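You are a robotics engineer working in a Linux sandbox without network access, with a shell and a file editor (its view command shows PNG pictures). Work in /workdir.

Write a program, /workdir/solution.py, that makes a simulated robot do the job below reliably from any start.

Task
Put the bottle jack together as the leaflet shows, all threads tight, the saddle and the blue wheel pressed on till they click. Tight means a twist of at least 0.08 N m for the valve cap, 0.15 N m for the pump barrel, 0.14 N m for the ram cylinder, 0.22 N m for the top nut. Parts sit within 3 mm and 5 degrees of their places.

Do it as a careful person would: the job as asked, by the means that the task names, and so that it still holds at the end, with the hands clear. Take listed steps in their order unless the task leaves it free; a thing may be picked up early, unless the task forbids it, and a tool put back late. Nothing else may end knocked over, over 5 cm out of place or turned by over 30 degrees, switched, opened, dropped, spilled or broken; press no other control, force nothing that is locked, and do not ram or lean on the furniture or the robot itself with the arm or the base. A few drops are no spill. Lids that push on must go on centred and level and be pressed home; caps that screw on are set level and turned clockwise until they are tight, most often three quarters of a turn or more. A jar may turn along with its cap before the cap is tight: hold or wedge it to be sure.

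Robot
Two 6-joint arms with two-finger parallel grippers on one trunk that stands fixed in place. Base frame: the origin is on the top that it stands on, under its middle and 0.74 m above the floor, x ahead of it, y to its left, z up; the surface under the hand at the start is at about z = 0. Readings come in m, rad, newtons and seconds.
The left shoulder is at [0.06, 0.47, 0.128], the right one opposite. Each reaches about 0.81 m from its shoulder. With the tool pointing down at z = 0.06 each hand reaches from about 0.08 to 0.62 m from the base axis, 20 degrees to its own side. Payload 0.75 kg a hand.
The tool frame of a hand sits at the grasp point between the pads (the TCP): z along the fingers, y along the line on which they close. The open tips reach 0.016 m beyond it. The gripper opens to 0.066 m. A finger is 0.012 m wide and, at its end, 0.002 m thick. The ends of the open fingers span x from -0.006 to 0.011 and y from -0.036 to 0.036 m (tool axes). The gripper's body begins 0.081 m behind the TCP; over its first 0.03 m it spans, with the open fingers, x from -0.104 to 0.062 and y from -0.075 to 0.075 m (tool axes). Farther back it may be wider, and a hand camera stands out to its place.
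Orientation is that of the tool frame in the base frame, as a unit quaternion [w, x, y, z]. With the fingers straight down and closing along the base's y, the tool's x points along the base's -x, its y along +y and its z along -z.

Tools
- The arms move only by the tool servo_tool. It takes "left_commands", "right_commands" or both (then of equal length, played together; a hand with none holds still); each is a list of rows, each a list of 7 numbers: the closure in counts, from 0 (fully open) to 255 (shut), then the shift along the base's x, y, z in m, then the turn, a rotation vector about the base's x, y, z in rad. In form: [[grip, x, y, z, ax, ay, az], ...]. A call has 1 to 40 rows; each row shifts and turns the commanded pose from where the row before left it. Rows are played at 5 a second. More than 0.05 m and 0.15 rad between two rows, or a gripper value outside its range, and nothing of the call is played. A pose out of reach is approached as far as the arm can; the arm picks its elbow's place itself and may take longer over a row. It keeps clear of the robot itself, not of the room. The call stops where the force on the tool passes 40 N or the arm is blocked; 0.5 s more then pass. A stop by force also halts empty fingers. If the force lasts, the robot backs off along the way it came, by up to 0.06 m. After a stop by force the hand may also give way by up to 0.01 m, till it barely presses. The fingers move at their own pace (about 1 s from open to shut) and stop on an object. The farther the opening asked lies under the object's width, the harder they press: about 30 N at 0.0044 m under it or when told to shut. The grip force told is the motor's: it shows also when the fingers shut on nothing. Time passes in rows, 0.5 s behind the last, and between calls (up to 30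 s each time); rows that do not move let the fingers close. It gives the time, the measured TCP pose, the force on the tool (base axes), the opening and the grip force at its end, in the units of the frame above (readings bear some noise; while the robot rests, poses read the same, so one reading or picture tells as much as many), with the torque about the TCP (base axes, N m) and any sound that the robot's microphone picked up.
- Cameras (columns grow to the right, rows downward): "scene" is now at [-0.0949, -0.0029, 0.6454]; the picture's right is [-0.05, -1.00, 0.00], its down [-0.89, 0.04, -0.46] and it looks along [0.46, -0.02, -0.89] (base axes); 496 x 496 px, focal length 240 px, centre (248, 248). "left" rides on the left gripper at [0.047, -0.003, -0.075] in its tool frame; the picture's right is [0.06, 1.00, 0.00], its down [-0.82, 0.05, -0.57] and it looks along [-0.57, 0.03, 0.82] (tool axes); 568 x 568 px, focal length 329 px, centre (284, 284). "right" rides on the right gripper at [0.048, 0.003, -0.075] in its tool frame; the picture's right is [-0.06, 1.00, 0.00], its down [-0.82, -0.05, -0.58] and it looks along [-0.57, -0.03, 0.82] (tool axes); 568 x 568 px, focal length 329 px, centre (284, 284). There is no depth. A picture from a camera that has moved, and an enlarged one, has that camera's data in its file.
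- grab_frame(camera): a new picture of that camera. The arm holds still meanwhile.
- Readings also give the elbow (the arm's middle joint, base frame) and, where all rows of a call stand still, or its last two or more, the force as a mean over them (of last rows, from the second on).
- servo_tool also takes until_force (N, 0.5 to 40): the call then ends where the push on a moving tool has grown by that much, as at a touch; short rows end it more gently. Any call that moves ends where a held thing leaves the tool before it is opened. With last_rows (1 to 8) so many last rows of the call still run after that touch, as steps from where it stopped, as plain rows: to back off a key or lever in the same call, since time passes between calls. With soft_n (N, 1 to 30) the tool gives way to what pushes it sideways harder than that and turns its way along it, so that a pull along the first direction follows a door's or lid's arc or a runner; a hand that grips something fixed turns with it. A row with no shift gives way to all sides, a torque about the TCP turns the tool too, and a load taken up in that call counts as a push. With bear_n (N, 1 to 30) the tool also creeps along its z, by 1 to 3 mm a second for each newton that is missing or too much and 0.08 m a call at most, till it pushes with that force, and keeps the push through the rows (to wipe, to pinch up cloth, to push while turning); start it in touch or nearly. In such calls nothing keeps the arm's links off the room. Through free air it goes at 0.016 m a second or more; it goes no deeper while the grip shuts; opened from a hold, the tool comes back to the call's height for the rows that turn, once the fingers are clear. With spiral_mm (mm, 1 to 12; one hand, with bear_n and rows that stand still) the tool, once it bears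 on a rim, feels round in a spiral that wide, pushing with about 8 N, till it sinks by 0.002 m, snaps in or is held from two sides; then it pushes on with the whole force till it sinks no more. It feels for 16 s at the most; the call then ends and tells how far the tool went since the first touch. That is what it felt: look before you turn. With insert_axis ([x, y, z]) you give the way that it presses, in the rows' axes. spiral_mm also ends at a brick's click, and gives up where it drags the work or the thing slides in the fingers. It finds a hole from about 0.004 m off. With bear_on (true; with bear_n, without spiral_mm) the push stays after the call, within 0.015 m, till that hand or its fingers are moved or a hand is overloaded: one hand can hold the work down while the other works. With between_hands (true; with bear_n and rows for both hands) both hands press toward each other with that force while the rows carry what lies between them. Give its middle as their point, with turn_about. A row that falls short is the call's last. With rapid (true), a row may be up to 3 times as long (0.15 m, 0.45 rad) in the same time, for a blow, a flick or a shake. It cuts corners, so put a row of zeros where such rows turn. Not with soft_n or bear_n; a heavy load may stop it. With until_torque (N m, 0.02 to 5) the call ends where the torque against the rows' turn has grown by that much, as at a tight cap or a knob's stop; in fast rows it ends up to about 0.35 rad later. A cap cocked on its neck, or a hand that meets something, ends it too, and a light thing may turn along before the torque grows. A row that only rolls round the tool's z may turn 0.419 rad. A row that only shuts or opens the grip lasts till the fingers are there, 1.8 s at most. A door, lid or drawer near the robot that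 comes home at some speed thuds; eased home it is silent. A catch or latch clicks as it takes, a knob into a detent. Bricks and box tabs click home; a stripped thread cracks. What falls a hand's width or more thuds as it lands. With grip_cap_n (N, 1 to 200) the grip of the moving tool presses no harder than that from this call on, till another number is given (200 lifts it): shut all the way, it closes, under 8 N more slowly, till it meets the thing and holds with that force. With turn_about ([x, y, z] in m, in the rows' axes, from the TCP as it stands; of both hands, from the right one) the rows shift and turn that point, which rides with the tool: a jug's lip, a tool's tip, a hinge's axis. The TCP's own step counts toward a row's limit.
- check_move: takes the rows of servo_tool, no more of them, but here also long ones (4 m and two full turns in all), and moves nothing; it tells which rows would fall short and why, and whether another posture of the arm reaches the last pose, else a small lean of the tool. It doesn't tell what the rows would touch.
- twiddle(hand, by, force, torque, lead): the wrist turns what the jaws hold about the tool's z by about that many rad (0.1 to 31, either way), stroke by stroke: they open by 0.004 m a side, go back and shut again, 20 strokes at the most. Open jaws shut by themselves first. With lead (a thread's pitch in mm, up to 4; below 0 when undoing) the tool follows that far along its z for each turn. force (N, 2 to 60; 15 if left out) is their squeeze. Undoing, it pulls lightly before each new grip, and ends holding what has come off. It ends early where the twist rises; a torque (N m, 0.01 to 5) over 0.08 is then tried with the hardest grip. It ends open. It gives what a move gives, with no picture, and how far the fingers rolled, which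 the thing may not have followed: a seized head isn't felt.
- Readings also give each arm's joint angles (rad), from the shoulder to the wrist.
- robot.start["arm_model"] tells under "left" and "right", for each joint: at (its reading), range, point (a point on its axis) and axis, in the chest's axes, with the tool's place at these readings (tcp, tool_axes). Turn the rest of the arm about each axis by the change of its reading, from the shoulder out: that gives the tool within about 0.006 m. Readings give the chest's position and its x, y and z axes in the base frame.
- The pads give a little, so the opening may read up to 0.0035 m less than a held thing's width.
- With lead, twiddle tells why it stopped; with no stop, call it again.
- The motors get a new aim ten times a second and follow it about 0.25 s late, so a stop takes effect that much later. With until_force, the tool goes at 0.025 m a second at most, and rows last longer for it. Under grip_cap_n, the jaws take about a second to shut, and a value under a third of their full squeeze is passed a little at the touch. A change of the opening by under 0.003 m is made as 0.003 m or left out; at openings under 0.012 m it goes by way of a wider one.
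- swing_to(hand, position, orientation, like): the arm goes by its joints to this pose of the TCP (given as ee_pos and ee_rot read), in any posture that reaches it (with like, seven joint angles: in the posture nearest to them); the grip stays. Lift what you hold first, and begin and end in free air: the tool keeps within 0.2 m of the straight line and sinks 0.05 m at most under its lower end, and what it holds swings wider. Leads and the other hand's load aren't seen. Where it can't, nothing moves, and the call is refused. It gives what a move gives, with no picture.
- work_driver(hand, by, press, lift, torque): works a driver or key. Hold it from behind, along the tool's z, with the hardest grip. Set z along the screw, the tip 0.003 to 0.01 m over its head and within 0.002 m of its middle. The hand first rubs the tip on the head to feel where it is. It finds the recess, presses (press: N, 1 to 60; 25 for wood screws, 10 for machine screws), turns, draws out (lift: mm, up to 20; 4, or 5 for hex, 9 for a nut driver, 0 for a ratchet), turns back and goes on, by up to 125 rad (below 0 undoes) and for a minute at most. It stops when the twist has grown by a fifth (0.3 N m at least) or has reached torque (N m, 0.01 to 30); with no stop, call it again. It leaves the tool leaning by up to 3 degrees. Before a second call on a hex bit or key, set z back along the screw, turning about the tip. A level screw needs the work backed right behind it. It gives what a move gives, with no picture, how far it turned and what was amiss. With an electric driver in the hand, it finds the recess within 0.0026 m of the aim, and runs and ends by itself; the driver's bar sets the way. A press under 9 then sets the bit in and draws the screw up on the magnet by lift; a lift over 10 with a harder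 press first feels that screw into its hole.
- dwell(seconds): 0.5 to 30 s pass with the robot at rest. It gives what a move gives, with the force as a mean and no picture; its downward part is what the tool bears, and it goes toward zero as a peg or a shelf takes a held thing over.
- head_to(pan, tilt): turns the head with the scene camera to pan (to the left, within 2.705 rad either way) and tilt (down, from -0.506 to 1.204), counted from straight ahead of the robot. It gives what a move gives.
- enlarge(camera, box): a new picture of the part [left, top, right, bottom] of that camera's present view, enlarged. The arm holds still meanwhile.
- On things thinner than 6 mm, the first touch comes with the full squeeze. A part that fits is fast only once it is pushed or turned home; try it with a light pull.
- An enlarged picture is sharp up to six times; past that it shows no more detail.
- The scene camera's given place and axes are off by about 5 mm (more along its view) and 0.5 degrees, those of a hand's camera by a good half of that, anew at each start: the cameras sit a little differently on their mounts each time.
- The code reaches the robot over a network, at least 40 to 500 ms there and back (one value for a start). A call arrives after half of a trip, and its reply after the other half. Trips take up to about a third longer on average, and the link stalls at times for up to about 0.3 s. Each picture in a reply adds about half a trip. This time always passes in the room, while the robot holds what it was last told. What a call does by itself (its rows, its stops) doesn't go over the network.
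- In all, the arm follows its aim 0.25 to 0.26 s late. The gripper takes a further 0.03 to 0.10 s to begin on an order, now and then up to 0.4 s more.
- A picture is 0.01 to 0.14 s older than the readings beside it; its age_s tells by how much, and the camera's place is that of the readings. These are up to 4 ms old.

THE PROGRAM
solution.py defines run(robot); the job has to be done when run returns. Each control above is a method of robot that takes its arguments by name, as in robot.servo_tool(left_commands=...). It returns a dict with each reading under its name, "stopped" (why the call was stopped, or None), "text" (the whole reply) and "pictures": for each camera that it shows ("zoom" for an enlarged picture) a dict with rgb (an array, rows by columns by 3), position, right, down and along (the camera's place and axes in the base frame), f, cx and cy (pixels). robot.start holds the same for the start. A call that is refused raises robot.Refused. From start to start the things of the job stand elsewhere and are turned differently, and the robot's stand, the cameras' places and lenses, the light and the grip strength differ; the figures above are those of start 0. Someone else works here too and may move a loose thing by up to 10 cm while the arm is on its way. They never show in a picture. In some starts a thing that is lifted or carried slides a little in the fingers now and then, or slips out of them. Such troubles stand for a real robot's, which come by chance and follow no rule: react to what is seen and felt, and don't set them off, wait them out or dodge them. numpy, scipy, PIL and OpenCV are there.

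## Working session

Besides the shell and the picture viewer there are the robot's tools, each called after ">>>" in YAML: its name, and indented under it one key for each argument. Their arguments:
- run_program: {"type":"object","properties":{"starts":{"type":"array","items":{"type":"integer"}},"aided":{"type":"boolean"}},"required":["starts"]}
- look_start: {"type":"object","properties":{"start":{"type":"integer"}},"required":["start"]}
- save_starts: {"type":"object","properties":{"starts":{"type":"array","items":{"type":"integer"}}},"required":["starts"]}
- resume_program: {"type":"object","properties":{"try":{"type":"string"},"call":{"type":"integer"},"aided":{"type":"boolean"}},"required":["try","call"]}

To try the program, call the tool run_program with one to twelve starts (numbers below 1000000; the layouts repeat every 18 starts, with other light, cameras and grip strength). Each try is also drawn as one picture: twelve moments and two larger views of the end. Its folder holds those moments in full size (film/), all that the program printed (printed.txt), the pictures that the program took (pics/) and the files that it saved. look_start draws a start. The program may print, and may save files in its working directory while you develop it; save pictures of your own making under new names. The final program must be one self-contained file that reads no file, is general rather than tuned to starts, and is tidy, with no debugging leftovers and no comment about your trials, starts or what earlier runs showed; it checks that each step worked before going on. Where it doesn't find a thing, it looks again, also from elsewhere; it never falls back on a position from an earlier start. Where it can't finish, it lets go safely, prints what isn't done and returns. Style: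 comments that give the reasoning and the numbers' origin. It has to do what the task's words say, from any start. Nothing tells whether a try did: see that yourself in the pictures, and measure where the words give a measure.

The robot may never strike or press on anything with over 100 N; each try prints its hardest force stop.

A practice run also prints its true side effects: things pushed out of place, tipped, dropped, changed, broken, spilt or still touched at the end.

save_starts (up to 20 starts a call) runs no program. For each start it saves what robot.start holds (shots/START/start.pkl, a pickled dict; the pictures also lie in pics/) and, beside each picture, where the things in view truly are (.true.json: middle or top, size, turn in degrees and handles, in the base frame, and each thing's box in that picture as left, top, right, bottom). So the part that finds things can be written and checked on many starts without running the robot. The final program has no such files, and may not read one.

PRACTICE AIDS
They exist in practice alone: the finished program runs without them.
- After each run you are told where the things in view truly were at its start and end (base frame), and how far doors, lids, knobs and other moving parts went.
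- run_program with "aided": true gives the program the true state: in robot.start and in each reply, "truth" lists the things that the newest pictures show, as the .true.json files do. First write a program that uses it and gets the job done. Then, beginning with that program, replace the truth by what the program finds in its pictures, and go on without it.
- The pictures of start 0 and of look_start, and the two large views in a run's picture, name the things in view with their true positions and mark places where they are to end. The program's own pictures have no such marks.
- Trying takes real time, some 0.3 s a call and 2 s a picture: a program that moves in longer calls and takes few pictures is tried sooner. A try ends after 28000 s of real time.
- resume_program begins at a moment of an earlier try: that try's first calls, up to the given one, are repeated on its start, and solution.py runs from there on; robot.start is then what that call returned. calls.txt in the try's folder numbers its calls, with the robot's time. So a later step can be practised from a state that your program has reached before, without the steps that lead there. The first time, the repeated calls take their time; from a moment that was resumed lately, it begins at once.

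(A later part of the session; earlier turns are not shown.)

```bash
cd /workdir/dev; cat m1_geometry.py m2_parts.py
```

```text
import functools
import itertools

import cv2
import numpy as np
from scipy.optimize import least_squares, linear_sum_assignment
from scipy.spatial.transform import Rotation

MM = 1e-3
DEG = np.pi / 180
X, Y, Z = np.eye(3)


# ---------------------------------------------------------------- rigid motions

def turn(vector):
    """The rotation matrix of a rotation vector."""
    return cv2.Rodrigues(np.asarray(vector, float).reshape(3, 1))[0]


def turn_of(matrix):
    """The rotation vector of a rotation matrix."""
    return Rotation.from_matrix(matrix[:3, :3]).as_rotvec()


def pose(at=(0, 0, 0), rot=None):
    """A 4 x 4 pose from a place and a rotation (vector or matrix)."""
    T = np.eye(4)
    T[:3, 3] = at
    if rot is not None:
        T[:3, :3] = rot if np.ndim(rot) == 2 else turn(rot)
    return T


def inv(T):
    return pose(-T[:3, :3].T @ T[:3, 3], T[:3, :3].T)


def carry(T, points):
    return np.asarray(points, float) @ T[:3, :3].T + T[:3, 3]


def shifted(T, by):
    """The pose moved along the axes that it is given in."""
    return pose(T[:3, 3] + by, T[:3, :3])


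def nudged(T, step):
    """The pose moved by step[:3] and turned by step[3:], in its own axes."""
    return T @ pose(step[:3], step[3:])


def step_between(A, B):
    """The step that nudges A to B."""
    D = inv(A) @ B
    return np.r_[D[:3, 3], turn_of(D)]


def step_map(frame):
    """The matrix that turns a small step of a body into the step of a frame fixed in it."""
    back = frame[:3, :3].T
    return np.block([[back, back @ np.cross(np.eye(3), frame[:3, 3]).T], [np.zeros((3, 3)), back]])


def unit(v):
    v = np.asarray(v, float)
    return v / np.maximum(np.linalg.norm(v, axis=-1, keepdims=True), 1e-12)


def swing(a, b):
    """The smallest rotation that takes direction a to direction b."""
    axis = np.cross(a, b)
    return turn(unit(axis) * np.arctan2(np.linalg.norm(axis), np.dot(a, b)))


def between(A, B, share):
    """The pose that share of the way from A to B, on a straight line."""
    return pose(A[:3, 3] + share * (B[:3, 3] - A[:3, 3]), A[:3, :3] @ turn(share * turn_of(inv(A) @ B)))


def yaw_of(T):
    return np.arctan2(T[1, 0], T[0, 0])


def wrap(angle):
    return (angle + np.pi) % (2 * np.pi) - np.pi


# ---------------------------------------------------------------- solids

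EDGE_STEP = 1.5 * MM   # spacing of the points that stand for an edge


def line_points(a, b):
    n = int(np.clip(np.linalg.norm(b - a) / EDGE_STEP, 1, 40))
    return a + ((np.arange(n) + 0.5) / n)[:, None] * (b - a), np.tile(unit(b - a), (n, 1))


class Lathe:
    """A turned solid. Its outline is a list of (radius, height) in mm that runs
    outward along the underside, up the outside and inward along the top."""

    def __init__(self, stuff, outline, at=(0, 0, 0), rot=None):
        self.stuff = stuff
        self.T = pose(np.array(at) * MM, rot)
        self.outline = o = np.array(outline, float) * MM
        self.r0, self.z0 = o[:-1].T
        self.dr, self.dz = np.diff(o, axis=0).T
        low, high = o[:, 1].min(), o[:, 1].max()
        self.centre = carry(self.T, [0, 0, (low + high) / 2])
        self.radius = np.hypot(o[:, 0].max(), (high - low) / 2)
        points, tangents = [], []
        for r, z in (o[:-1] if np.allclose(o[0], o[-1]) else o):
            if r > 0:
                n = int(np.clip(2 * np.pi * r / EDGE_STEP, 24, 72))
                c, s = np.cos(np.arange(n) * 2 * np.pi / n), np.sin(np.arange(n) * 2 * np.pi / n)
                points.append(np.c_[r * c, r * s, np.full(n, z)])
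                tangents.append(np.c_[-s, c, np.zeros(n)])
        self.points = carry(self.T, np.vstack(points))
        self.tangents = np.vstack(tangents) @ self.T[:3, :3].T

    def placed(self, T):
        T = T @ self.T
        return Lathe(self.stuff, self.outline / MM, T[:3, 3] / MM, T[:3, :3])

    def edges(self, eye):
        """Its circles, and the lines along which sight from the eye grazes its walls."""
        e = carry(inv(self.T), eye)
        away, side = np.hypot(e[0], e[1]), np.arctan2(e[1], e[0])
        points, tangents = [self.points], [self.tangents]
        for r0, z0, dr, dz in zip(self.r0, self.z0, self.dr, self.dz):
            if dz > 1.4 * MM and abs(r0 + dr / dz * (e[2] - z0)) < away:
                half = np.arccos((r0 + dr / dz * (e[2] - z0)) / away)
                for a in (side - half, side + half):
                    u = np.array([np.cos(a), np.sin(a), 0])
                    p, t = line_points(*carry(self.T, [u * r0 + Z * z0, u * (r0 + dr) + Z * (z0 + dz)]))
                    points.append(p)
                    tangents.append(t)
        return np.vstack(points), np.vstack(tangents)

    def hit(self, eye, rays):
        """How far each ray goes till it meets the solid, and the normal there."""
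        o, d = carry(inv(self.T), eye), rays @ self.T[:3, :3]
        dx, dy, dz = d.T[:, :, None]
        flat = np.abs(self.dz) < 1e-9
        slope = self.dr / np.where(flat, 1, self.dz)
        r_eye = self.r0 + slope * (o[2] - self.z0)
        a = dx * dx + dy * dy - (slope * dz) ** 2
        b = o[0] * dx + o[1] * dy - r_eye * slope * dz
        c = o[0] ** 2 + o[1] ** 2 - r_eye ** 2
        with np.errstate(all="ignore"):
            root = np.sqrt(b * b - a * c)
            t = np.where(flat, (self.z0 - o[2]) / dz, np.stack([(-b - root) / a, (-b + root) / a]))
            share = np.where(flat, (np.hypot(o[0] + t * dx, o[1] + t * dy) - self.r0) / self.dr,
                             (o[2] + t * dz - self.z0) / self.dz)
            t = np.where((share >= 0) & (share <= 1) & (t > 0), t, np.inf).min(axis=0)
        k = t.argmin(axis=1)
        t = t[np.arange(len(t)), k]
        outward = unit((o + np.where(np.isfinite(t), t, 0)[:, None] * d) * [1, 1, 0])
        return t, unit(outward * self.dz[k, None] - Z * self.dr[k, None]) @ self.T[:3, :3].T

    def gaps(self, points):
        """How far points are from the cylinder that holds the solid."""
        p = carry(inv(self.T), points)
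        (_, low), (radius, high) = self.outline.min(axis=0), self.outline.max(axis=0)
        out, up = np.hypot(p[:, 0], p[:, 1]) - radius, np.maximum(low - p[:, 2], p[:, 2] - high)
        return np.where((out > 0) & (up > 0), np.hypot(out, up), np.maximum(out, up))

    def skin(self, spacing):
        """Points all over that cylinder's wall."""
        (_, low), (radius, high) = self.outline.min(axis=0), self.outline.max(axis=0)
        angles = np.linspace(0, 2 * np.pi, max(8, int(2 * np.pi * radius / spacing)), endpoint=False)
        return carry(self.T, [(radius * np.cos(a), radius * np.sin(a), z) for a in angles
                              for z in np.linspace(low, high, int((high - low) / spacing) + 2)])


class Block:
    """A convex solid between two polygons with as many corners each (mm)."""

    def __init__(self, stuff, lower, upper):
        self.stuff = stuff
        lower, upper = np.array(lower, float) * MM, np.array(upper, float) * MM
        self.corners = np.vstack([lower, upper])
        self.centre = self.corners.mean(axis=0)
        self.radius = np.linalg.norm(self.corners - self.centre, axis=1).max()
        after, above = np.roll(lower, -1, axis=0), np.roll(upper, -1, axis=0)
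        walls = unit(np.cross(above - lower, upper - after))
        ends = [unit(np.cross(p[len(p) // 3] - p[0], p[2 * len(p) // 3] - p[0])) for p in (lower, upper)]
        on = np.vstack([(lower + after + upper + above) / 4, lower[:1], upper[:1]])
        normals = np.vstack([walls, ends])
        self.normals = normals * np.sign(np.sum(normals * (on - self.centre), axis=1))[:, None]
        self.offsets = np.sum(self.normals * on, axis=1)
        walls = self.normals[:-2]
        sharp = np.sum(walls * np.roll(walls, 1, axis=0), axis=1) < np.cos(35 * DEG)
        lines = [*zip(lower, after), *zip(upper, above), *zip(lower[sharp], upper[sharp])]
        self.points, self.tangents = map(np.vstack, zip(*(line_points(a, b) for a, b in lines)))

    def placed(self, T):
        return Block(self.stuff, *np.split(carry(T, self.corners) / MM, 2))

    def edges(self, eye):
        return self.points, self.tangents

    def hit(self, eye, rays):
        rate = rays @ self.normals.T
        with np.errstate(all="ignore"):
            t = (self.offsets - self.normals @ eye) / rate
        enter = np.where(rate < 0, t, -np.inf)
        near, far = enter.max(axis=1), np.where(rate >= 0, t, np.inf).min(axis=1)
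        return np.where((near < far) & (near > 0), near, np.inf), self.normals[enter.argmax(axis=1)]

    def gaps(self, points):
        """How far points are from the solid, at least."""
        return (points @ self.normals.T - self.offsets).max(axis=1)

    def skin(self, spacing):
        """Points all over its walls."""
        lower, upper = np.split(self.corners, 2)
        points = []
        for share in np.linspace(0, 1, int(np.linalg.norm(upper - lower, axis=1).max() / spacing) + 2):
            ring = lower + share * (upper - lower)
            points += [np.linspace(a, b, int(np.linalg.norm(b - a) / spacing) + 1, endpoint=False)
                       for a, b in zip(ring, np.roll(ring, -1, axis=0))]
        return np.vstack(points)


def prism(stuff, polygon, z0, z1):
    return Block(stuff, [(x, y, z0) for x, y in polygon], [(x, y, z1) for x, y in polygon])


def box(stuff, x0, x1, y0, y1, z0, z1):
    return prism(stuff, [(x0, y0), (x1, y0), (x1, y1), (x0, y1)], z0, z1)


def rounded(half_x, half_y, radius):
    """A rectangle with round corners."""
    return [(sx * (half_x - radius) + radius * np.cos(a), sy * (half_y - radius) + radius * np.sin(a))
            for k, (sx, sy) in enumerate([(1, 1), (-1, 1), (-1, -1), (1, -1)])
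            for a in (k + np.linspace(0, 1, 5)) * np.pi / 2]


def cast(bodies, rays):
    """What rays from the origin meet first among bodies, a list of (solids, pose):
    the distance, the body's number (-1 for none), the stuff and the normal."""
    far, owner = np.full(len(rays), np.inf), np.full(len(rays), -1)
    stuff, normal = np.zeros(len(rays), int), np.zeros((len(rays), 3))
    for number, (solids, T) in enumerate(bodies):
        eye, local = inv(T)[:3, 3], rays @ T[:3, :3]
        for solid in solids:
            to = solid.centre - eye
            close = np.flatnonzero(to @ to - (local @ to) ** 2 < 1.01 * solid.radius ** 2)
            if len(close):
                t, n = solid.hit(eye, local[close])
                first = t < far[close]
                k = close[first]
                far[k], owner[k], stuff[k], normal[k] = t[first], number, solid.stuff, n[first] @ T[:3, :3].T
    return far, owner, stuff, normal


# ---------------------------------------------------------------- the parts
# All sizes are in mm, measured in enlarged camera pictures. A round part has its own z along its
# axis, pointing away from the place that it goes into, and its origin in the end that goes first.

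TABLE, RED, STEEL, BLACK, BRASS, BLUE, COPPER, PAPER, FINGER = range(9)

PLATE = 18.0
PORTS = [(-67, 29), (-67, -29)]
RING, STUD, WHEEL_STUD = (-27, 0), (65, 0), (55, -33)
PIVOT = (23, 0, 93)
FORK = 14.4   # half the outer width of the fork
RACK = [("seal", (0, 0, 0)), ("seal", (-80, 0, 0)), ("washer", (58, -17, 0))]


def rod(stuff, radius, z0, z1, chamfer=0.0, at=(0, 0, 0), rot=None):
    top = [(radius, z1 - chamfer), (radius - chamfer, z1)] if chamfer else [(radius, z1)]
    return Lathe(stuff, [(0, z0), (radius, z0), *top, (0, z1)], at, rot)


def tube(stuff, inner, outer, z0, z1, at=(0, 0, 0)):
    return Lathe(stuff, [(inner, z0), (outer, z0), (outer, z1), (inner, z1), (inner, z0)], at)


def spot(radius, at, rot=None):
    """A hole, drawn as a dark disc."""
    return Lathe(BLACK, [(radius, 0.05), (0, 0.05)], at, rot)


def base_solids():
    edge, top = rounded(86.7, 46.7, 11.7), rounded(85.7, 45.7, 10.7)
    solids = [prism(RED, edge, 1, PLATE - 1),
              Block(RED, [(*p, PLATE - 1) for p in edge], [(*p, PLATE) for p in top]),
              box(RED, 10.4, 33.6, -FORK, FORK, PLATE, 82.1), box(RED, 10.4, 12, -9.1, 9.1, 82.1, 97.4),
              tube(STEEL, 16.45, 21.5, PLATE, 29.2, (*RING, 0)),
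              rod(STEEL, 6.9, PLATE, 30.8, at=(*STUD, 0)), spot(1.8, (*STUD, 30.8)),
              rod(RED, 8, PLATE, 22.3, at=(*WHEEL_STUD, 0)), rod(STEEL, 4, 22.3, 32.7, at=(*WHEEL_STUD, 0))]
    for side, port in zip((1, -1), PORTS):
        solids += [rod(RED, 12.9, PLATE, 23.1, at=(*port, 0)), tube(STEEL, 6.3, 10.35, 23.1, 31.7, (*port, 0)),
                   box(RED, 10.4, 33.6, *sorted((side * 9.1, side * FORK)), 82.1, 101.7),
                   spot(4.2, (PIVOT[0], side * FORK, PIVOT[2]), -side * X * np.pi / 2),
                   spot(4.2, (PIVOT[0], side * 9.1, PIVOT[2]), side * X * np.pi / 2)]
    return solids


def polygon(n, radius):
    return [(radius * np.cos(a), radius * np.sin(a)) for a in np.arange(n) * 2 * np.pi / n]


def hole(radius, at, rot=None):
    """A hole in a black part."""
    return Lathe(TABLE, [(radius, 0.05), (0, 0.05)], at, rot)


SHAPE = {
    "base": base_solids(),
    "valve": [rod(BRASS, 6, 0.4, 10.2), rod(BLACK, 6.05, 10.2, 12.2), rod(BRASS, 6, 12.2, 23.6, 1)],
    "cap": [Lathe(STEEL, [(0, 21), (10.6, 21), (10.6, 0), (14.4, 0), (14.4, 23.5), (12.9, 25), (0, 25)])],
    "washer": [tube(COPPER, 7.4, 13.9, 0.2, 2.2)],
    "barrel": [tube(STEEL, 7.2, 12.8, 0.2, 13), tube(STEEL, 5.4, 12.8, 13, 35.8), tube(STEEL, 5.4, 8, 35.8, 40.8)],
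    "seal": [tube(BLACK, 22, 27.25, 0.5, 4.5)],
    "cylinder": [tube(STEEL, 11.6, 16, 0.6, 114.4)],
    "ram": [rod(STEEL, 11, 0, 136.4, 1), rod(STEEL, 6, 136.4, 146, 1)],
    "tank": [tube(RED, 22, 25.45, 0.4, 25), tube(BRASS, 22, 25.45, 25, 59), tube(RED, 22, 25.45, 59, 80),
             tube(RED, 16.6, 25.45, 80, 84.5), tube(RED, 16.6, 20.5, 84.5, 89.5)],
    "nut": [tube(STEEL, 16.4, 27.2, 0.2, 3.5), prism(STEEL, polygon(6, 26.7), 3.5, 25.9), spot(11.6, (0, 0, 25.9))],
    "wheel": [rod(BLUE, 12.4, 0, 16.6)],
    "saddle": [rod(BLACK, 15.9, 0, 16, 1.4)],
    "spring": [tube(BLACK, 9, 11.2, 0.4, 19.4)],
    "plunger": [rod(STEEL, 5, 0.3, 35.6), rod(STEEL, 12.4, 35.6, 41.7, 0.8)],
    "lever": [box(BLACK, -8.7, 8.7, -7.9, 7.9, 0, 69), rod(BLACK, 9.4, 69, 107), hole(6.5, (0, 0, 107)),
              hole(4.5, (0, 7.9, 9), -X * np.pi / 2), hole(4.5, (0, -7.9, 9), X * np.pi / 2)],
    "pin": [rod(STEEL, 3.9, 0.3, 34.3), rod(BRASS, 10.3, 34.3, 55.7)],
    "handle": [rod(STEEL, 6, 0.3, 80), rod(RED, 11.25, 80, 163.5, 1.5)],
    # The rack, about its inner seal: the board, two rails under each seal, the washer's peg and a socket.
    "rack": [box(TABLE, -112, 117, -40, 40, 0, 6), *(box(TABLE, x - 3, x + 3, -35, 35, 6, 16) for x in (-93, -67, -13, 13)),
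             rod(TABLE, 10, 6, 16, at=(58, -17, 0)), rod(TABLE, 5, 16, 23, at=(58, -17, 0)), rod(TABLE, 11, 6, 32, at=(100, 22, 0))],
    # An A3 sheet on a stand that leans back by 30 degrees.
    "leaflet": [Block(PAPER, [(0, -210, 0), (150, -210, 0), (150, 210, 0), (0, 210, 0)],
                      [(148, -210, 257), (152, -210, 257), (152, 210, 257), (148, 210, 257)])],
}


def lying(length, radius, other=None):
    """How a round part lies, with its middle over the origin and its z along x. With other, it
    rests on that radius at its own origin and on the first one at its far end."""
    other = radius if other is None else other
    slope = np.arctan2(radius - other, length)
    return pose((-length / 2 * MM, 0, other * MM), Y * (np.pi / 2 - slope))


def standing(height=0.0):
    return pose((0, 0, height * MM))


def overturned(length):
    return pose((0, 0, length * MM), X * np.pi)


# The ways in which each kind rests, each with the turn after which it looks the same (0: any).
# The first is how it is laid out for the job; the others occur after a fall.
FULL, HALF = 2 * np.pi, np.pi
RESTS = {
    "base": [(standing(), FULL)],
    "valve": [(standing(), 0), (lying(24, 6), HALF)],
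    "cap": [(standing(), 0), (lying(25, 14), FULL), (overturned(25), 0)],
    "washer": [(standing(16), 0), (standing(), 0)],
    "barrel": [(lying(41, 12.6), FULL), (standing(), 0), (overturned(41), 0)],
    "seal": [(standing(16), 0), (standing(), 0)],
    "cylinder": [(lying(115, 15.6), HALF), (standing(), 0)],
    "ram": [(standing(), 0), (lying(146, 11), FULL)],
    "tank": [(standing(), 0), (lying(90, 25), FULL), (overturned(90), 0)],
    "nut": [(standing(), FULL / 6), (overturned(26), FULL / 6)],
    "wheel": [(standing(), 0), (lying(16.6, 12), FULL), (overturned(16.6), 0)],
    "saddle": [(standing(), 0), (lying(16, 15.5), FULL), (overturned(16), 0)],
    "spring": [(standing(), 0), (lying(20, 11), HALF)],
    "plunger": [(standing(), 0), (lying(36, 12.4, 5), FULL), (overturned(42), 0)],
    "lever": [(lying(107, 9.2), FULL)],
    "pin": [(lying(56, 9.8), FULL), (overturned(56), 0)],
    "handle": [(lying(165, 11), FULL)],
}
COUNT = {kind: 2 if kind in ("valve", "cap", "seal") else 1 for kind in RESTS}


@functools.lru_cache(64)
def finger_solids(width):
    """Both fingers at an opening (mm), in the tool's axes. Each row: z, back and front x, inner and outer y from the
    half opening. The inner faces draw apart behind the tips, so the fingers pinch with their ends."""
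    sections = [(16.6, -1.7, 8.4, 0, 1.3), (-30, -18, 17.5, 4.5, 22.5), (-44, -25, 27, 5.9, 27),
                (-52, -27, 28.5, 6.7, 28), (-75, -21, 21, 7, 28)]
    solids = []
    for side in (1, -1):
        rings = [[(x, side * (width / 2 + y), z) for x, y in ((x0, y0), (x1, y0), (x1, y1), (x0, y1))]
                 for z, x0, x1, y0, y1 in sections]
        solids += [Block(FINGER, a, b) for a, b in zip(rings, rings[1:])]
    return solids


# The gripper's body, its camera, the bracket across from that, and the wrist, in the tool's axes.
PALM = [box(FINGER, -22, 22, -78, 78, -95, -72), box(FINGER, -35, 35, -75, 75, -115, -95),
        box(FINGER, 35, 62, -22, 22, -115, -70), box(FINGER, -115, -35, -32, 32, -130, -90),
        box(FINGER, -38, 38, -38, 38, -165, -115)]
```

```bash
cd /workdir/dev; cat m3_vision.py m4_find.py
```

```text
# ---------------------------------------------------------------- pictures and edges

class Picture:
    """One picture. T is the camera's pose, with x to the right, y down and z along the view."""

    def __init__(self, shot):
        self.raw = shot["rgb"]  # DEV
        self.rgb = cv2.GaussianBlur(shot["rgb"].astype(np.float32), (0, 0), 0.7)
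        self.f, self.centre = shot["f"], np.array([shot["cx"], shot["cy"]]) - 0.5
        axes = Rotation.from_matrix(np.c_[shot["right"], shot["down"], shot["along"]])
        self.T = pose(shot["position"], axes.as_matrix())
        self.size = np.array(self.rgb.shape[1::-1])
        self.hues = None

    def pixels(self, points):
        """Where points, given in the camera's axes, are in the picture."""
        return points[..., :2] / np.maximum(points[..., 2:], 1e-3) * self.f + self.centre

    def rays(self, pixels):
        flat = (np.asarray(pixels, float) - self.centre) / self.f
        return unit(np.concatenate([flat, np.ones(flat.shape[:-1] + (1,))], axis=-1))

    def inside(self, pixels, margin=3):
        return np.all((pixels > margin) & (pixels < self.size - 1 - margin), axis=-1)

    def colours(self, pixels):
        pixels = pixels.astype(np.float32)
        return cv2.remap(self.rgb, pixels[..., 0], pixels[..., 1], cv2.INTER_LINEAR,
                         borderMode=cv2.BORDER_REPLICATE)


class Outline:
    """The edges of one body that the camera should see, given what hides it."""

    def __init__(self, pic, solids, T, others=()):
        points, tangents = map(np.vstack, zip(*(s.edges(inv(T)[:3, 3]) for s in solids)))
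        seen = carry(T, points)
        at = pic.pixels(seen)
        along = pic.pixels(seen + 0.1 * MM * tangents @ T[:3, :3].T) - at
        # An edge that points at the camera has no direction in the picture.
        keep = np.flatnonzero(pic.inside(at) & (seen[:, 2] > 0.02)
                              & (np.linalg.norm(along, axis=1) > 0.2 * 0.1 * MM * pic.f / seen[:, 2]))
        at, normal = at[keep], unit(along[keep])[:, ::-1] * [1, -1]
        depth = np.linalg.norm(seen[keep], axis=1)
        aside = normal * (0.25 * MM * pic.f / depth)[:, None]
        bodies = [(solids, T), *others]
        (far0, own0, stuff0, n0), (far1, own1, stuff1, n1) = (
            cast(bodies, pic.rays(at + s * aside)) for s in (-1, 1))
        free0, free1 = far0 > depth - 2.5 * MM, far1 > depth - 2.5 * MM
        # Beside the outline of a round wall, the body itself comes well before the edge.
        visible = ((own0 == 0) & (free1 | free0 & (own1 == 0))) | ((own1 == 0) & free0)
        with np.errstate(invalid="ignore"):
            gap = np.abs(far0 - far1) > 3 * MM
        unlike = stuff0 != stuff1
        crease = np.sum(n0 * n1, axis=1) < np.cos(25 * DEG)
        use = visible & (unlike | gap | crease)
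        self.index, self.points, self.normal = keep[use], points[keep[use]], normal[use]
        self.sides = np.c_[stuff0, stuff1][use]
        # Faces of one stuff differ by shading alone, which is less sure than a change of stuff.
        self.weight = np.where(unlike, 1.0, np.where(gap, 0.6, 0.35))[use]


def contrast(pic, outline, at, reach):
    """How much of an edge there is at each step across the outline, within reach pixels.
    Shadows change brightness but hardly the hue, so a change of hue counts more."""
    steps = np.arange(-reach - 1, reach + 2)
    across = at[:, None] + steps[:, None] * outline.normal[:, None]
    along = (outline.normal[:, ::-1] * [1, -1])[:, None]
    rgb = sum(pic.colours(across + k * along) for k in (-1.2, 0, 1.2)) / 3
    change = (rgb[:, 2:] - rgb[:, :-2]) / 2
    mean = cv2.blur(rgb, (7, 1))[:, 1:-1]
    level = np.linalg.norm(mean, axis=2) + 25
    bright = np.sum(change * unit(mean), axis=2)
    hue = change - bright[..., None] * unit(mean)
    strength = np.sqrt(bright ** 2 + 6 * np.sum(hue ** 2, axis=2)) / level
    # Where red paint meets anything else, the redness must change the right way.
    sign = (outline.sides[:, 1] == RED).astype(float) - (outline.sides[:, 0] == RED)
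    redder = 4 * (hue[..., 0] - hue[..., 1]) * sign[:, None] / level
    return np.where(sign[:, None] != 0, np.clip(np.minimum(strength, redder), 0, None), strength)


def nearest_edges(strength, spread):
    """For each row the offset of the best edge, favouring near ones, and how sure it is."""
    reach = strength.shape[1] // 2
    left, mid, right = strength[:, :-2], strength[:, 1:-1], strength[:, 2:]
    steps = np.arange(1 - reach, reach)
    sure = mid / (mid + 0.04)
    merit = np.where((mid > left) & (mid >= right), sure * np.exp(-0.5 * (steps / spread) ** 2), 0)
    k = np.arange(len(mid)), merit.argmax(axis=1)
    fine = 0.5 * (left[k] - right[k]) / np.minimum(left[k] - 2 * mid[k] + right[k], -1e-9)
    return steps[k[1]] + np.clip(fine, -0.5, 0.5), np.where(merit[k] > 0, sure[k], 0) ** 2


def fit(pic, solids, T, doubt, others=(), reach=6, prior=None, axes=np.eye(4)):
    """Fit a body's pose in the camera's axes to the edges in the picture. doubt holds the standard
    deviations of its prior pose along and about axes, a frame given in its own. Gives the pose, the
    share of the outline that lies on edges, and the 6 x 6 information that the picture gave."""
    prior = T if prior is None else prior
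    change = step_map(axes)
    stiff = change.T @ np.diag(1 / np.square(doubt)) @ change
    info, share = np.zeros((6, 6)), 0.0
    for n, spread in enumerate(np.geomspace(max(reach / 2, 1.5), 1.5, 6)):
        if n % 3 == 0:
            outline = Outline(pic, solids, T, others)
            if len(outline.points) < 12:
                return T, 0.0, info
        at = pic.pixels(carry(T, outline.points))
        offset, sure = nearest_edges(contrast(pic, outline, at, int(2 * spread) + 2), spread)
        goal = np.sum(at * outline.normal, axis=1) + offset
        for _ in range(3):
            seen = carry(T, outline.points)
            miss = goal - np.sum(pic.pixels(seen) * outline.normal, axis=1)
            lever = np.c_[outline.normal, -np.sum(outline.normal * seen[:, :2], axis=1) / seen[:, 2]]
            lever = (lever * pic.f / seen[:, 2:]) @ T[:3, :3]
            J = np.c_[lever, np.cross(outline.points, lever)]
            # Neighbouring points err alike, so each counts as if it were unsure by 1.3 pixels and 0.3 mm.
            unsure = 1.3 ** 2 + (0.3 * MM * pic.f / seen[:, 2]) ** 2
            w = outline.weight * sure / (1 + (miss / (0.55 * spread)) ** 2) ** 2 / unsure
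            info = (J.T * w) @ J
            T = nudged(T, np.linalg.solve(info + stiff, (J.T * w) @ miss + stiff @ step_between(T, prior)))
        share = np.sum(outline.weight * np.sqrt(sure) * (np.abs(miss) < 1.3)) / np.sum(outline.weight)
    return T, share, info


def mosaic(shots):
    """One picture from enlarged parts of the same view."""
    cx, cy = max(s["cx"] for s in shots), max(s["cy"] for s in shots)
    corners = [(round(cx - s["cx"]), round(cy - s["cy"])) for s in shots]
    h, w = shots[0]["rgb"].shape[:2]
    rgb = np.zeros((max(y for _, y in corners) + h, max(x for x, _ in corners) + w, 3), np.uint8)
    for (x, y), shot in zip(corners, shots):
        rgb[y:y + h, x:x + w] = shot["rgb"]
    return Picture({**shots[0], "rgb": rgb, "cx": cx, "cy": cy})


# ---------------------------------------------------------------- finding things by colour

GREY, MIRROR, HIDDEN = STEEL, 9, 10   # what a pixel is to look like, beside the stuffs above
MAIN_HUE = {"base": RED, "tank": RED, "handle": RED, "valve": BRASS, "pin": BRASS, "washer": COPPER,
            "wheel": BLUE}


def hues(pic):
    """Each pixel's class by its hue against the table's. Shadows shift the two logarithms by under
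    0.1; grey things lie 0.3 toward blue, brass 0.5 from it, and red paint 0.8 toward red."""
    if pic.hues is None:
        rgb = cv2.GaussianBlur(pic.rgb, (0, 0), 0.8) + 6
        red, blue = np.log(rgb[..., 0] / rgb[..., 1]), np.log(rgb[..., 2] / rgb[..., 1])
        r, b, lit = red[::3, ::3], blue[::3, ::3], rgb[::3, ::3, 1] > 35
        tan = lit & (r > -0.05) & (r < 0.45) & (b < -0.12) & (b > -0.85) & (r - b > 0.22)
        if tan.sum() > 200:
            red, blue = red - np.median(r[tan]), blue - np.median(b[tan])
        label = np.full(red.shape, TABLE, np.uint8)
        label[blue - 0.5 * red > 0.17] = GREY
        label[blue < -0.3] = BRASS
        label[(red > 0.25) & (blue < 0.05 - 0.15 * red) & (red > -0.8 * blue)] = COPPER
        label[(red > 0.4) & (blue >= 0.05 - 0.15 * red)] = RED
        label[(red > 0.05) & (blue > 0.27)] = RED   # paint with a sheen on it
        label[blue - red > 1.0] = BLUE
        pic.hues = label
    return pic.hues


def looks(pic, stuff, rays, normal):
    """The class that a surface shows. Bright steel shows the grey room only where it mirrors
    something above the horizon; elsewhere it takes on the colour of what lies around it."""
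    rising = (rays - 2 * np.sum(rays * normal, axis=1)[:, None] * normal) @ pic.T[2, :3] > 0.1
    look = np.where(np.isin(stuff, (BLACK, PAPER, FINGER)), GREY, stuff)
    return np.where((stuff == STEEL) & ~rising, MIRROR, look)


class Stencil:
    """The classes that a body should show, on every step-th pixel of a box around it."""

    def __init__(self, pic, solids, T, others=()):
        seen = carry(T, np.vstack([s.points[::3] for s in solids]))
        at = pic.pixels(seen)
        self.step = max(1, int(np.sqrt(np.prod(np.ptp(at, axis=0))) / 28))
        rim = max(2, int(3 * MM * pic.f / seen[:, 2].mean() / self.step))
        self.corner = np.maximum(at.min(axis=0) // self.step - rim - 1, -40).astype(int)
        end = np.minimum(at.max(axis=0) // self.step + rim + 2, pic.size // self.step + 40).astype(int)
        end = np.maximum(end, self.corner + 1)
        grid = np.stack(np.meshgrid(*map(np.arange, self.corner, end)), axis=-1) * self.step
        rays = pic.rays(grid.reshape(-1, 2))
        _, owner, stuff, normal = cast([(solids, T), *others], rays)
        self.look = np.where(owner > 0, HIDDEN, looks(pic, stuff, rays, normal)).reshape(grid.shape[:2])
        self.body = (owner == 0).reshape(grid.shape[:2])
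        grown = cv2.dilate(self.body.astype(np.uint8), np.ones((2 * rim + 1,) * 2, np.uint8)) > 0
        self.rim = grown & (owner < 0).reshape(grid.shape[:2])

    def scores(self, label, reach):
        """For each shift within reach steps: the share of the body that shows its colour, less the
        share of its surroundings that shows one of its colours too."""
        small = label[::self.step, ::self.step]
        pad = reach + 42
        small = cv2.copyMakeBorder(small, pad, pad, pad, pad, cv2.BORDER_CONSTANT, value=HIDDEN)
        (x, y), (h, w) = self.corner + pad - reach, self.look.shape
        window = small[y:y + h + 2 * reach, x:x + w + 2 * reach]
        sure = self.body & (self.look != MIRROR) & (self.look != TABLE)
        total = np.zeros((2 * reach + 1,) * 2, np.float32)
        if sure.sum() < 8 or window.shape != (h + 2 * reach, w + 2 * reach):
            return total
        for hue in np.unique(self.look[sure]):
            share = np.mean(self.look[sure] == hue)
            weight = (sure & (self.look == hue)) / sure.sum() - min(1, 3 * share) * self.rim / max(self.rim.sum(), 1)
            shows = (window == hue) | ((window == COPPER) & (hue == RED))   # red that mirrors the table
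            total += cv2.matchTemplate(shows.astype(np.float32), weight.astype(np.float32), cv2.TM_CCORR)
        return total


def on_plane(pic, pixel, height):
    """The place at that height which a pixel shows."""
    ray = pic.rays(pixel) @ pic.T[:3, :3].T
    return pic.T[:3, 3] + ray * (height - pic.T[2, 3]) / np.minimum(ray[..., 2:], -0.05)


def middle(solids):
    points = np.vstack([s.points for s in solids])
    return (points.min(axis=0) + points.max(axis=0)) / 2


def best_shift(pic, solids, T, reach, others=()):
    """The pixel, within reach of where the middle of a body is expected, at which its colours are
    best shown, and the score there. T is in the camera's axes."""
    stencil = Stencil(pic, solids, T, others)
    steps = int(reach / stencil.step) + 1
    scores = stencil.scores(hues(pic), steps)
    row, column = np.unravel_index(scores.argmax(), scores.shape)
    return scores[row, column], pic.pixels(carry(T, middle(solids))) + (np.array([column, row]) - steps) * stencil.step


def match(pic, solids, T, reach, others=()):
    """Slide a body over the table, by up to reach pixels, to where its colours are. Gives the
    score and the pose; T is in the base frame."""
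    score, pixel = best_shift(pic, solids, inv(pic.T) @ T, reach, others)
    centre = carry(T, middle(solids))
    return score, shifted(T, on_plane(pic, pixel, centre[2]) - centre)


def settle(pic, solids, T, others=(), reach=4, slack=0.3 * MM):
    """Fit a body that rests on the table to the picture's edges. Gives its pose, which still
    rests as it did, and a score of up to 1 from its colours and edges."""
    centre = carry(T, middle(solids))
    frame = pose(centre)
    doubt = [5 * MM, 5 * MM, slack, 0.002, 0.002, 0.1]
    found, share, _ = fit(pic, solids, inv(pic.T) @ T, doubt, others, reach, axes=inv(T) @ frame)
    colour = Stencil(pic, solids, found, others).scores(hues(pic), 0)[0, 0]
    moved = pic.T @ found @ inv(T) @ frame
    level = pose([*moved[:2, 3], centre[2]], Z * yaw_of(moved)) @ inv(frame) @ T
    return level, (colour + min(share / 0.75, 1)) / 2


def patches(pic, hue, free):
    """The patches of one class where free allows, as (middle pixel, half size in pixels, area in m^2)."""
    mask = cv2.morphologyEx(((hues(pic) == hue) & free).astype(np.uint8), cv2.MORPH_OPEN, np.ones((2, 2)))
    mask = cv2.morphologyEx(mask, cv2.MORPH_CLOSE, np.ones((5, 5)))
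    _, _, stats, centres = cv2.connectedComponentsWithStats(mask)
    found = []
    for (x, y, w, h, area), centre in zip(stats[1:], centres[1:]):
        scale = np.linalg.norm(on_plane(pic, centre, 0.015) - pic.T[:3, 3]) / pic.f
        if area * scale ** 2 > 50 * MM ** 2:
            found.append((centre, max(w, h) / 2, area * scale ** 2))
    return found


def sightings(pic, kind, rests, free, others=()):
    """Where a thing of that kind could be in the picture, as a list of (score, pose)."""
    solids, hue = SHAPE[kind], MAIN_HUE.get(kind, GREY)
    found = []
    for pixel, half, area in patches(pic, hue, free):
        for rest, period in rests:
            marked = [s for s in solids if s.stuff == hue] or solids
            centre = carry(rest, middle(marked))
            if hue == GREY and rest[2, 2] > 0.9:
                centre[2] = carry(rest, 2 * middle(solids) * Z)[2]
            length = np.ptp(carry(rest, np.vstack([s.points for s in solids]))[:, :2], axis=0).max()
            trials = []
            for yaw in np.arange(0, period, max(6 * DEG, min(20 * DEG, 0.018 / length))) if period else [0]:
                T = pose(on_plane(pic, pixel, centre[2]), Z * yaw) @ pose(-centre) @ rest
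                if not trials:
                    shown = Stencil(pic, solids, inv(pic.T) @ T)
                    scale = np.linalg.norm(carry(T, middle(marked)) - pic.T[:3, 3]) / pic.f * shown.step
                    if area < 0.3 * np.sum(shown.look == hue) * scale ** 2:
                        break
                trials.append(match(pic, solids, T, half + 4))
            trials.sort(key=lambda trial: -trial[0])
            kept = []
            for score, T in trials:
                if score > max(0.35, trials[0][0] - 0.15) and all(np.linalg.norm(turn_of(inv(T) @ K)) > 0.5 for K in kept):
                    kept.append(T)
            for T in kept[:3]:
                T = match(pic, solids, T, 4)[1]
                T, score = settle(pic, solids, T, others, reach=8)
                found.append((score, T))
    return sorted(found, key=lambda sighting: -sighting[0])


def find_leaflet(pic):
    """The leaflet's foot is a straight notch in the table as seen from above: paper behind it,
    table before it and beside its ends. Gives the score, of up to 1, and the pose."""
    cell = 4 * MM
    xs, ys = np.arange(0.25, 0.8, cell), np.arange(-0.6, 0.6, cell)
    grid = np.stack([*np.meshgrid(xs, ys, indexing="ij"), np.zeros((len(xs), len(ys)))], axis=-1)
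    notch = np.zeros((20, 131), np.float32)
    notch[:5, 13:-13], notch[5:10, 13:-13] = 1 / 525, -1 / 525
    notch[10:, :13] = notch[10:, -13:] = 1 / 260
    notch[10:, 13:26] = notch[10:, -26:-13] = -1 / 260
    best = (0, None)
    for yaw in np.arange(-15, 15.1, 1) * DEG:
        at = pic.pixels(carry(inv(pic.T) @ pose(rot=Z * yaw), grid)).astype(np.float32)
        table = cv2.remap((hues(pic) == TABLE).astype(np.float32), at[..., 0], at[..., 1], cv2.INTER_LINEAR)
        scores = cv2.matchTemplate(table, notch, cv2.TM_CCORR) / 2
        i, j = np.unravel_index(scores.argmax(), scores.shape)
        if scores[i, j] > best[0]:
            best = scores[i, j], pose(rot=Z * yaw) @ pose((xs[i + 5] - cell / 2, ys[j + 65], 0))
    return best


def open_table(pic, bodies=()):
    """The pixels that show a place within the arms' reach and are not covered by one of the bodies."""
    step = 4
    grid = np.stack(np.meshgrid(*(np.arange(0, n + step, step) for n in pic.size)), axis=-1)
    x, y, _ = np.moveaxis(on_plane(pic, grid, 0), -1, 0)
    free = (x > -0.08) & (x < 0.72) & (np.abs(y) < 0.6)
    owner = cast([(solids, inv(pic.T) @ T) for solids, T in bodies], pic.rays(grid[free]))[1]
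    free[free] = owner < 0
    free = cv2.erode(free.astype(np.uint8), np.ones((3, 3)), borderValue=1)
    return np.kron(free, np.ones((step, step), np.uint8))[2:pic.size[1] + 2, 2:pic.size[0] + 2] > 0
```

```bash
cd /workdir/dev; cat m5_arm.py m6_room.py
```

```text
# ---------------------------------------------------------------- the arms
# Lengths and ranges are those of robot.start["arm_model"]. Angles about a link's own length count
# the same way round for both arms here; the left arm reads them with the other sign.

SHOULDER = {"left": np.array([0.06, 0.47, 0.128]), "right": np.array([0.06, -0.47, 0.128])}
UPPER_ARM, FOREARM, HAND = np.array([0.06, 0, 0.3]), 0.3, 0.1997
CRANK = np.arctan2(UPPER_ARM[0], UPPER_ARM[2])
# The ranges less what the joints may be misread by. Elbow and wrist also stay clear of being
# straight, where a small step of the tool would take a large one of the joints.
LOWEST = np.array([-2.9, -1.7, CRANK + 0.4, -2.9, 0.3, -2.9])
HIGHEST = np.array([2.9, 1.12, 2.9, 2.9, 2.08, 2.9])
DOWN = turn(Y * np.pi)   # the tool's axes when it points straight down


def links(side, q):
    """The elbow, the wrist and the tool's pose at these joint angles."""
    upper = turn(Z * q[0]) @ turn(Y * q[1])
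    lower = upper @ turn(Y * q[2])
    tool = lower @ turn(Z * q[3]) @ turn(Y * q[4]) @ turn(Z * q[5])
    elbow = SHOULDER[side] + upper @ UPPER_ARM
    wrist = elbow + lower[:, 2] * FOREARM
    return elbow, wrist, pose(wrist + tool[:, 2] * HAND, tool)


def tool_at(side, q):
    return links(side, q)[2]


def joints_for(side, T):
    """The joint angles for a pose of the tool, with the elbow up. Out of reach, the elbow is straight."""
    x, y, z = T[:3, 3] - T[:3, 2] * HAND - SHOULDER[side]
    upper = np.linalg.norm(UPPER_ARM)
    bend = np.arccos(np.clip((x * x + y * y + z * z - upper ** 2 - FOREARM ** 2) / (2 * upper * FOREARM), -1, 1))
    lift = np.arctan2(np.hypot(x, y), z) - np.arctan2(FOREARM * np.sin(bend), upper + FOREARM * np.cos(bend))
    waist = np.arctan2(y, x)
    R = (turn(Z * waist) @ turn(Y * (lift + bend))).T @ T[:3, :3]
    return np.array([waist, lift - CRANK, bend + CRANK, np.arctan2(R[1, 2], R[0, 2]),
                     np.arccos(np.clip(R[2, 2], -1, 1)), np.arctan2(R[2, 1], -R[2, 0])])


def leeway(q):
    """How far the joints are from their bounds; negative beyond them."""
    return min(np.min(q - LOWEST), np.min(HIGHEST - q))


def along(side, A, B, step=5 * MM):
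    """Joint angles along the straight way from one pose of the tool to another."""
    n = int(max(np.linalg.norm(B[:3, 3] - A[:3, 3]) / step, np.linalg.norm(turn_of(inv(A) @ B)) / 0.1)) + 1
    return [joints_for(side, between(A, B, k / n)) for k in range(n + 1)]


def row_between(A, B):
    return np.r_[B[:3, 3] - A[:3, 3], turn_of(B[:3, :3] @ A[:3, :3].T)]


OPEN = 66 * MM
# By how much its aim must lead a joint before it slides, from small steps to and fro.
STICTION = np.array([3.5, 12, 9, 2.5, 4.5, 2.5]) * 1e-3


class Trouble(Exception):
    """A step went otherwise than it should."""


class Arm:
    """One arm. Its joints are misread by constant offsets, and its camera is mounted a little
    otherwise than told; once both are known, q and T are its true angles and the tool's true pose."""

    def __init__(self, robot, side):
        self.robot, self.side = robot, side
        self.offsets = np.zeros(6)
        self.lead = np.zeros(6)   # how far each joint's aim is from where it would rest without friction
        self.closure = 0
        self.load = None          # the thing in the fingers, and its pose in the tool's axes
        self.note(robot.start)
        self.told_mount = inv(self.T) @ Picture(robot.start["pictures"][side]).T
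        self.mount = self.told_mount

    def note(self, reply):
        w, *xyz = reply[self.side + "_ee_rot"]
        self.read = joints_for(self.side, pose(reply[self.side + "_ee_pos"], Rotation.from_quat([*xyz, w]).as_matrix()))
        self.width = reply[self.side + "_width"]
        self.force = np.array(reply.get(self.side + "_mean force", reply[self.side + "_force"]))
        return reply

    @property
    def q(self):
        return self.read + self.offsets

    @property
    def T(self):
        return tool_at(self.side, self.q)

    def as_read(self, q):
        return tool_at(self.side, q - self.offsets)

    def look(self, box=None):
        """A picture from the hand's camera, or of a part of its view, with the camera's true pose."""
        if box is None:
            pic = Picture(self.robot.grab_frame(camera=self.side)["pictures"][self.side])
        else:
            pic = Picture(self.robot.enlarge(camera=self.side, box=box)["pictures"]["zoom"])
        pic.read = joints_for(self.side, pic.T @ inv(self.told_mount))
        pic.T = tool_at(self.side, pic.read + self.offsets) @ self.mount
        return pic

    def in_view(self, load=True):
        """The fingers and what they hold, as bodies in the camera's axes."""
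        bodies = [(finger_solids(round(self.width / MM)), inv(self.mount))]
        if load and self.load:
            bodies.append((SHAPE[self.load[0].kind], inv(self.mount) @ self.load[1]))
        return bodies

    def play(self, steps, **options):
        """Play rows of shifts and turns, in as many calls as it takes."""
        rows = [[int(self.closure), *map(float, step)] for step in steps]
        for first in range(0, len(rows), 40):
            reply = self.note(self.robot.servo_tool(**{self.side + "_commands": rows[first:first + 40]}, **options))
            if self.load and self.closure == 255 and self.width < MM:
                (thing, held), self.load = self.load, None
                thing.T = self.T @ held
                raise Trouble("the %s slipped out of the fingers" % thing.kind)
            if reply["stopped"]:
                raise Trouble("the %s arm was %s" % (self.side, reply["stopped"]))
        return reply

    def follow(self, way, speed=0.03, **options):
        """Go by a list of joint angles, starting and ending gently. speed is in m a row; the tool
        turns by 4 rad for each m of that, which keeps under the 0.15 rad that a row may have. A nearly
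        straight elbow goes slowly, as its friction reads as a large force then."""
        way = np.array([self.q, *way])
        fine = np.vstack([np.linspace(a, b, int(np.abs(b - a).max() / 0.02) + 1, endpoint=False)
                          for a, b in zip(way, way[1:])] + [way[-1]])
        poses = [self.as_read(q) for q in fine]
        steps = np.array([row_between(a, b) for a, b in zip(poses, poses[1:])])
        elbow = np.abs(np.diff(fine[:, 2])) * 0.35 / np.maximum(fine[1:, 2] - CRANK, 0.4) ** 2
        lengths = [np.linalg.norm(steps[:, :3], axis=1), np.linalg.norm(steps[:, 3:], axis=1) / 4, elbow]
        done = np.r_[0, np.cumsum(np.max(lengths, axis=0) + 1e-9)]
        count = int(done[-1] / speed) + 1
        pace = np.convolve(np.ones(count), np.ones(min(count, 3)))
        marks = np.r_[0, np.cumsum(pace)] / pace.sum() * done[-1]
        stops = np.array([np.interp(marks, done, joint) for joint in fine.T]).T
        poses = [self.as_read(q) for q in stops]
        steps = [row_between(a, b) for a, b in zip(poses, poses[1:])]
        reply = self.play(steps, **options)
        for change in np.diff(stops, axis=0):
            self.lead = np.clip(self.lead + change, -STICTION, STICTION)
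        return reply

    def step_to(self, T, **options):
        """One short step to a pose, aiming each joint that is to move ahead by its stiction."""
        change = joints_for(self.side, T) - self.q
        lead = 0.8 * STICTION * np.clip(change / 0.004, -1, 1)
        aim, before = change + lead - self.lead, self.read
        row = row_between(self.as_read(self.q), self.as_read(self.q + aim))
        count = int(max(np.linalg.norm(row[:3]) / 0.015, np.linalg.norm(row[3:]) / 0.08)) + 1
        reply = self.play([row / count] * count, **options)
        self.lead = np.clip(self.lead + aim - (self.read - before), -STICTION, STICTION)
        return reply

    def settle_at(self, T, within=1.0 * MM, point=(0, 0, 0.015), tries=6):
        """Step toward a pose until a point that rides with the tool is where it should be."""
        for _ in range(tries):
            if self.off(T, point) < within:
                return True
            self.step_to(T)
        return self.off(T, point) < within

    def off(self, T, point):
        """How far the tool is from a pose; a degree counts like a millimetre."""
        return max(np.linalg.norm(carry(self.T, point) - carry(T, point)),
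                   np.linalg.norm(turn_of(inv(T) @ self.T)) * MM / DEG)

    def open_to(self, width):
        """Set the opening for the rows to come."""
        self.closure = round(255 * np.clip(1 - width / OPEN, 0, 1))

    def grip(self, width, **options):
        self.open_to(width)
        return self.play([np.zeros(6)], **options)


# ---------------------------------------------------------------- keeping clear

def link_solid(a, b, radius):
    length = np.linalg.norm(b - a)
    return rod(FINGER, radius, -30, length / MM + 30, at=a / MM, rot=swing(Z, (b - a) / length))


def arm_bodies(side, q, width=OPEN):
    elbow, wrist, T = links(side, q)
    return [(PALM + finger_solids(round(width / MM)), T),
            ([link_solid(SHOULDER[side], elbow, 60), link_solid(elbow, wrist, 40)], np.eye(4))]


# The mast with its foot, and the arms' pedestals.
STAND = [rod(FINGER, 52, 0, 40), box(FINGER, -200, 32, -32, 32, 0, 700),
         *(rod(FINGER, 112, 0, 45, at=(60, y, 0)) for y in (470, -470)),
         *(rod(FINGER, 75, 0, 170, at=(60, y, 0)) for y in (470, -470))]


@functools.lru_cache(64)
def hand_skin(width):
    """Points on the hand in the tool's axes, each with the room that it wants beyond that of the tips."""
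    points = np.vstack([s.skin((3.5 if k % 4 == 0 else 8) * MM) for k, s in enumerate(finger_solids(width))]
                       + [s.skin(12 * MM) for s in PALM])
    return points, np.interp(points[:, 2], [-0.08, 0.0], [4 * MM, 0])


class Room:
    """What an arm must keep clear of: the table, the robot's stand and a list of bodies."""

    def __init__(self, side, bodies):
        self.side = side
        self.solids = [(solid, inv(T)) for solids, T in [(STAND, np.eye(4)), *bodies] for solid in solids]
        self.centres = np.array([carry(inv(back), solid.centre) for solid, back in self.solids])
        self.radii = np.array([solid.radius for solid, _ in self.solids])

    def gap(self, points, wants=0.0, enough=0.04, table=True):
        """The least distance of points from anything, less what each wants; at most enough."""
        wants = np.broadcast_to(wants, len(points))
        least = min(enough, np.min(points[:, 2] - wants)) if table else enough
        low, high = (points - wants[:, None]).min(axis=0), (points + wants[:, None]).max(axis=0)
        away = np.linalg.norm(self.centres - np.clip(self.centres, low, high), axis=1) - self.radii
        for k in np.argsort(away):
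            if away[k] > max(least, 0):
                break
            solid, back = self.solids[k]
            least = min(least, np.min(solid.gaps(carry(back, points)) - wants))
        return least

    def clearance(self, q, width, load=None, enough=0.04, tips=True):
        """How much room the arm has at these joint angles. load holds points that ride with the tool."""
        elbow, wrist, T = links(self.side, q)
        points, wants = hand_skin(round(width / MM))
        if not tips:
            points, wants = points[points[:, 2] < 0], wants[points[:, 2] < 0]
        points = carry(T, points)
        least = self.gap(points, wants, enough)
        least = self.gap(np.linspace(elbow, wrist, 8), 0.045, least)
        if load is not None:
            least = self.gap(carry(T, load), 0, least)
        # With the wrist bent far, the bracket on the hand can meet the arm's own forearm.
        # That needs no margin, so its gap counts tenfold.
        back = unit(elbow - wrist)
        nearest = wrist + np.maximum((points - wrist) @ back, 0.105)[:, None] * back
        least = min(least, 10 * (np.linalg.norm(points - nearest, axis=1).min() - 0.045))
        return least

    def way(self, start, goal, width, load=None, margin=0.025):
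        """Joint angles that lead from start to goal through free air, or None. Two trees of free
        steps grow toward each other from the ends. Near an end that has less room than the margin,
        so much less is asked."""
        ends = [(q, min(self.clearance(q, width, load), margin) - 1.5 * MM) for q in (start, goal)]
        # How far the hand gets by a radian of each joint, roughly.
        lever = np.array([0.5, 0.5, 0.4, 0.2, 0.25, 0.1])

        def free(a, b):
            count = int(np.linalg.norm((b - a) * lever) / 0.012) + 1
            for k in sorted(range(1, count + 1), key=lambda k: -(k & -k)):
                q = a + (b - a) * k / count
                need = min(margin, *(room + 0.15 * np.linalg.norm((q - end) * lever) for end, room in ends))
                if self.clearance(q, width, load, need) < need:
                    return False
            return True

        if free(start, goal):
            return [goal]
        chance = np.random.default_rng(0)
        trees = [[(start, None)], [(goal, None)]]
        for n in range(600):
            mine, other = trees[n % 2], trees[1 - n % 2]
            centre = between(tool_at(self.side, mine[0][0]), tool_at(self.side, other[0][0]), chance.random() ** 2)
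            spread = 0.03 + n * 0.0004
            q = joints_for(self.side, shifted(centre, chance.normal(size=3) * spread + Z * 2 * spread))
            q = np.clip(q + chance.normal(size=6) * spread * [0, 1, 1, 2, 4, 4], LOWEST, HIGHEST)
            nodes = [min(tree, key=lambda node: np.linalg.norm((node[0] - q) * lever)) for tree in (mine, other)]
            if free(nodes[0][0], q):
                mine.append((q, nodes[0]))
                if free(nodes[1][0], q):
                    way = [q]
                    for node in nodes:
                        way.reverse()
                        while node:
                            way.append(node[0])
                            node = node[1]
                    return self.shortened(way if n % 2 == 0 else way[::-1], free)[1:]
        return None

    @staticmethod
    def shortened(way, free):
        """Cut the corners of a way where there is room."""
        for _ in range(2):
            way = [p for a, b in zip(way, way[1:]) for p in (a, (a + b) / 2)] + [way[-1]]
            short, k = [way[0]], 0
            while k < len(way) - 1:
                k = next((j for j in range(len(way) - 1, k + 1, -1) if free(way[k], way[j])), k + 1)
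                short.append(way[k])
            way = short
        return way
```

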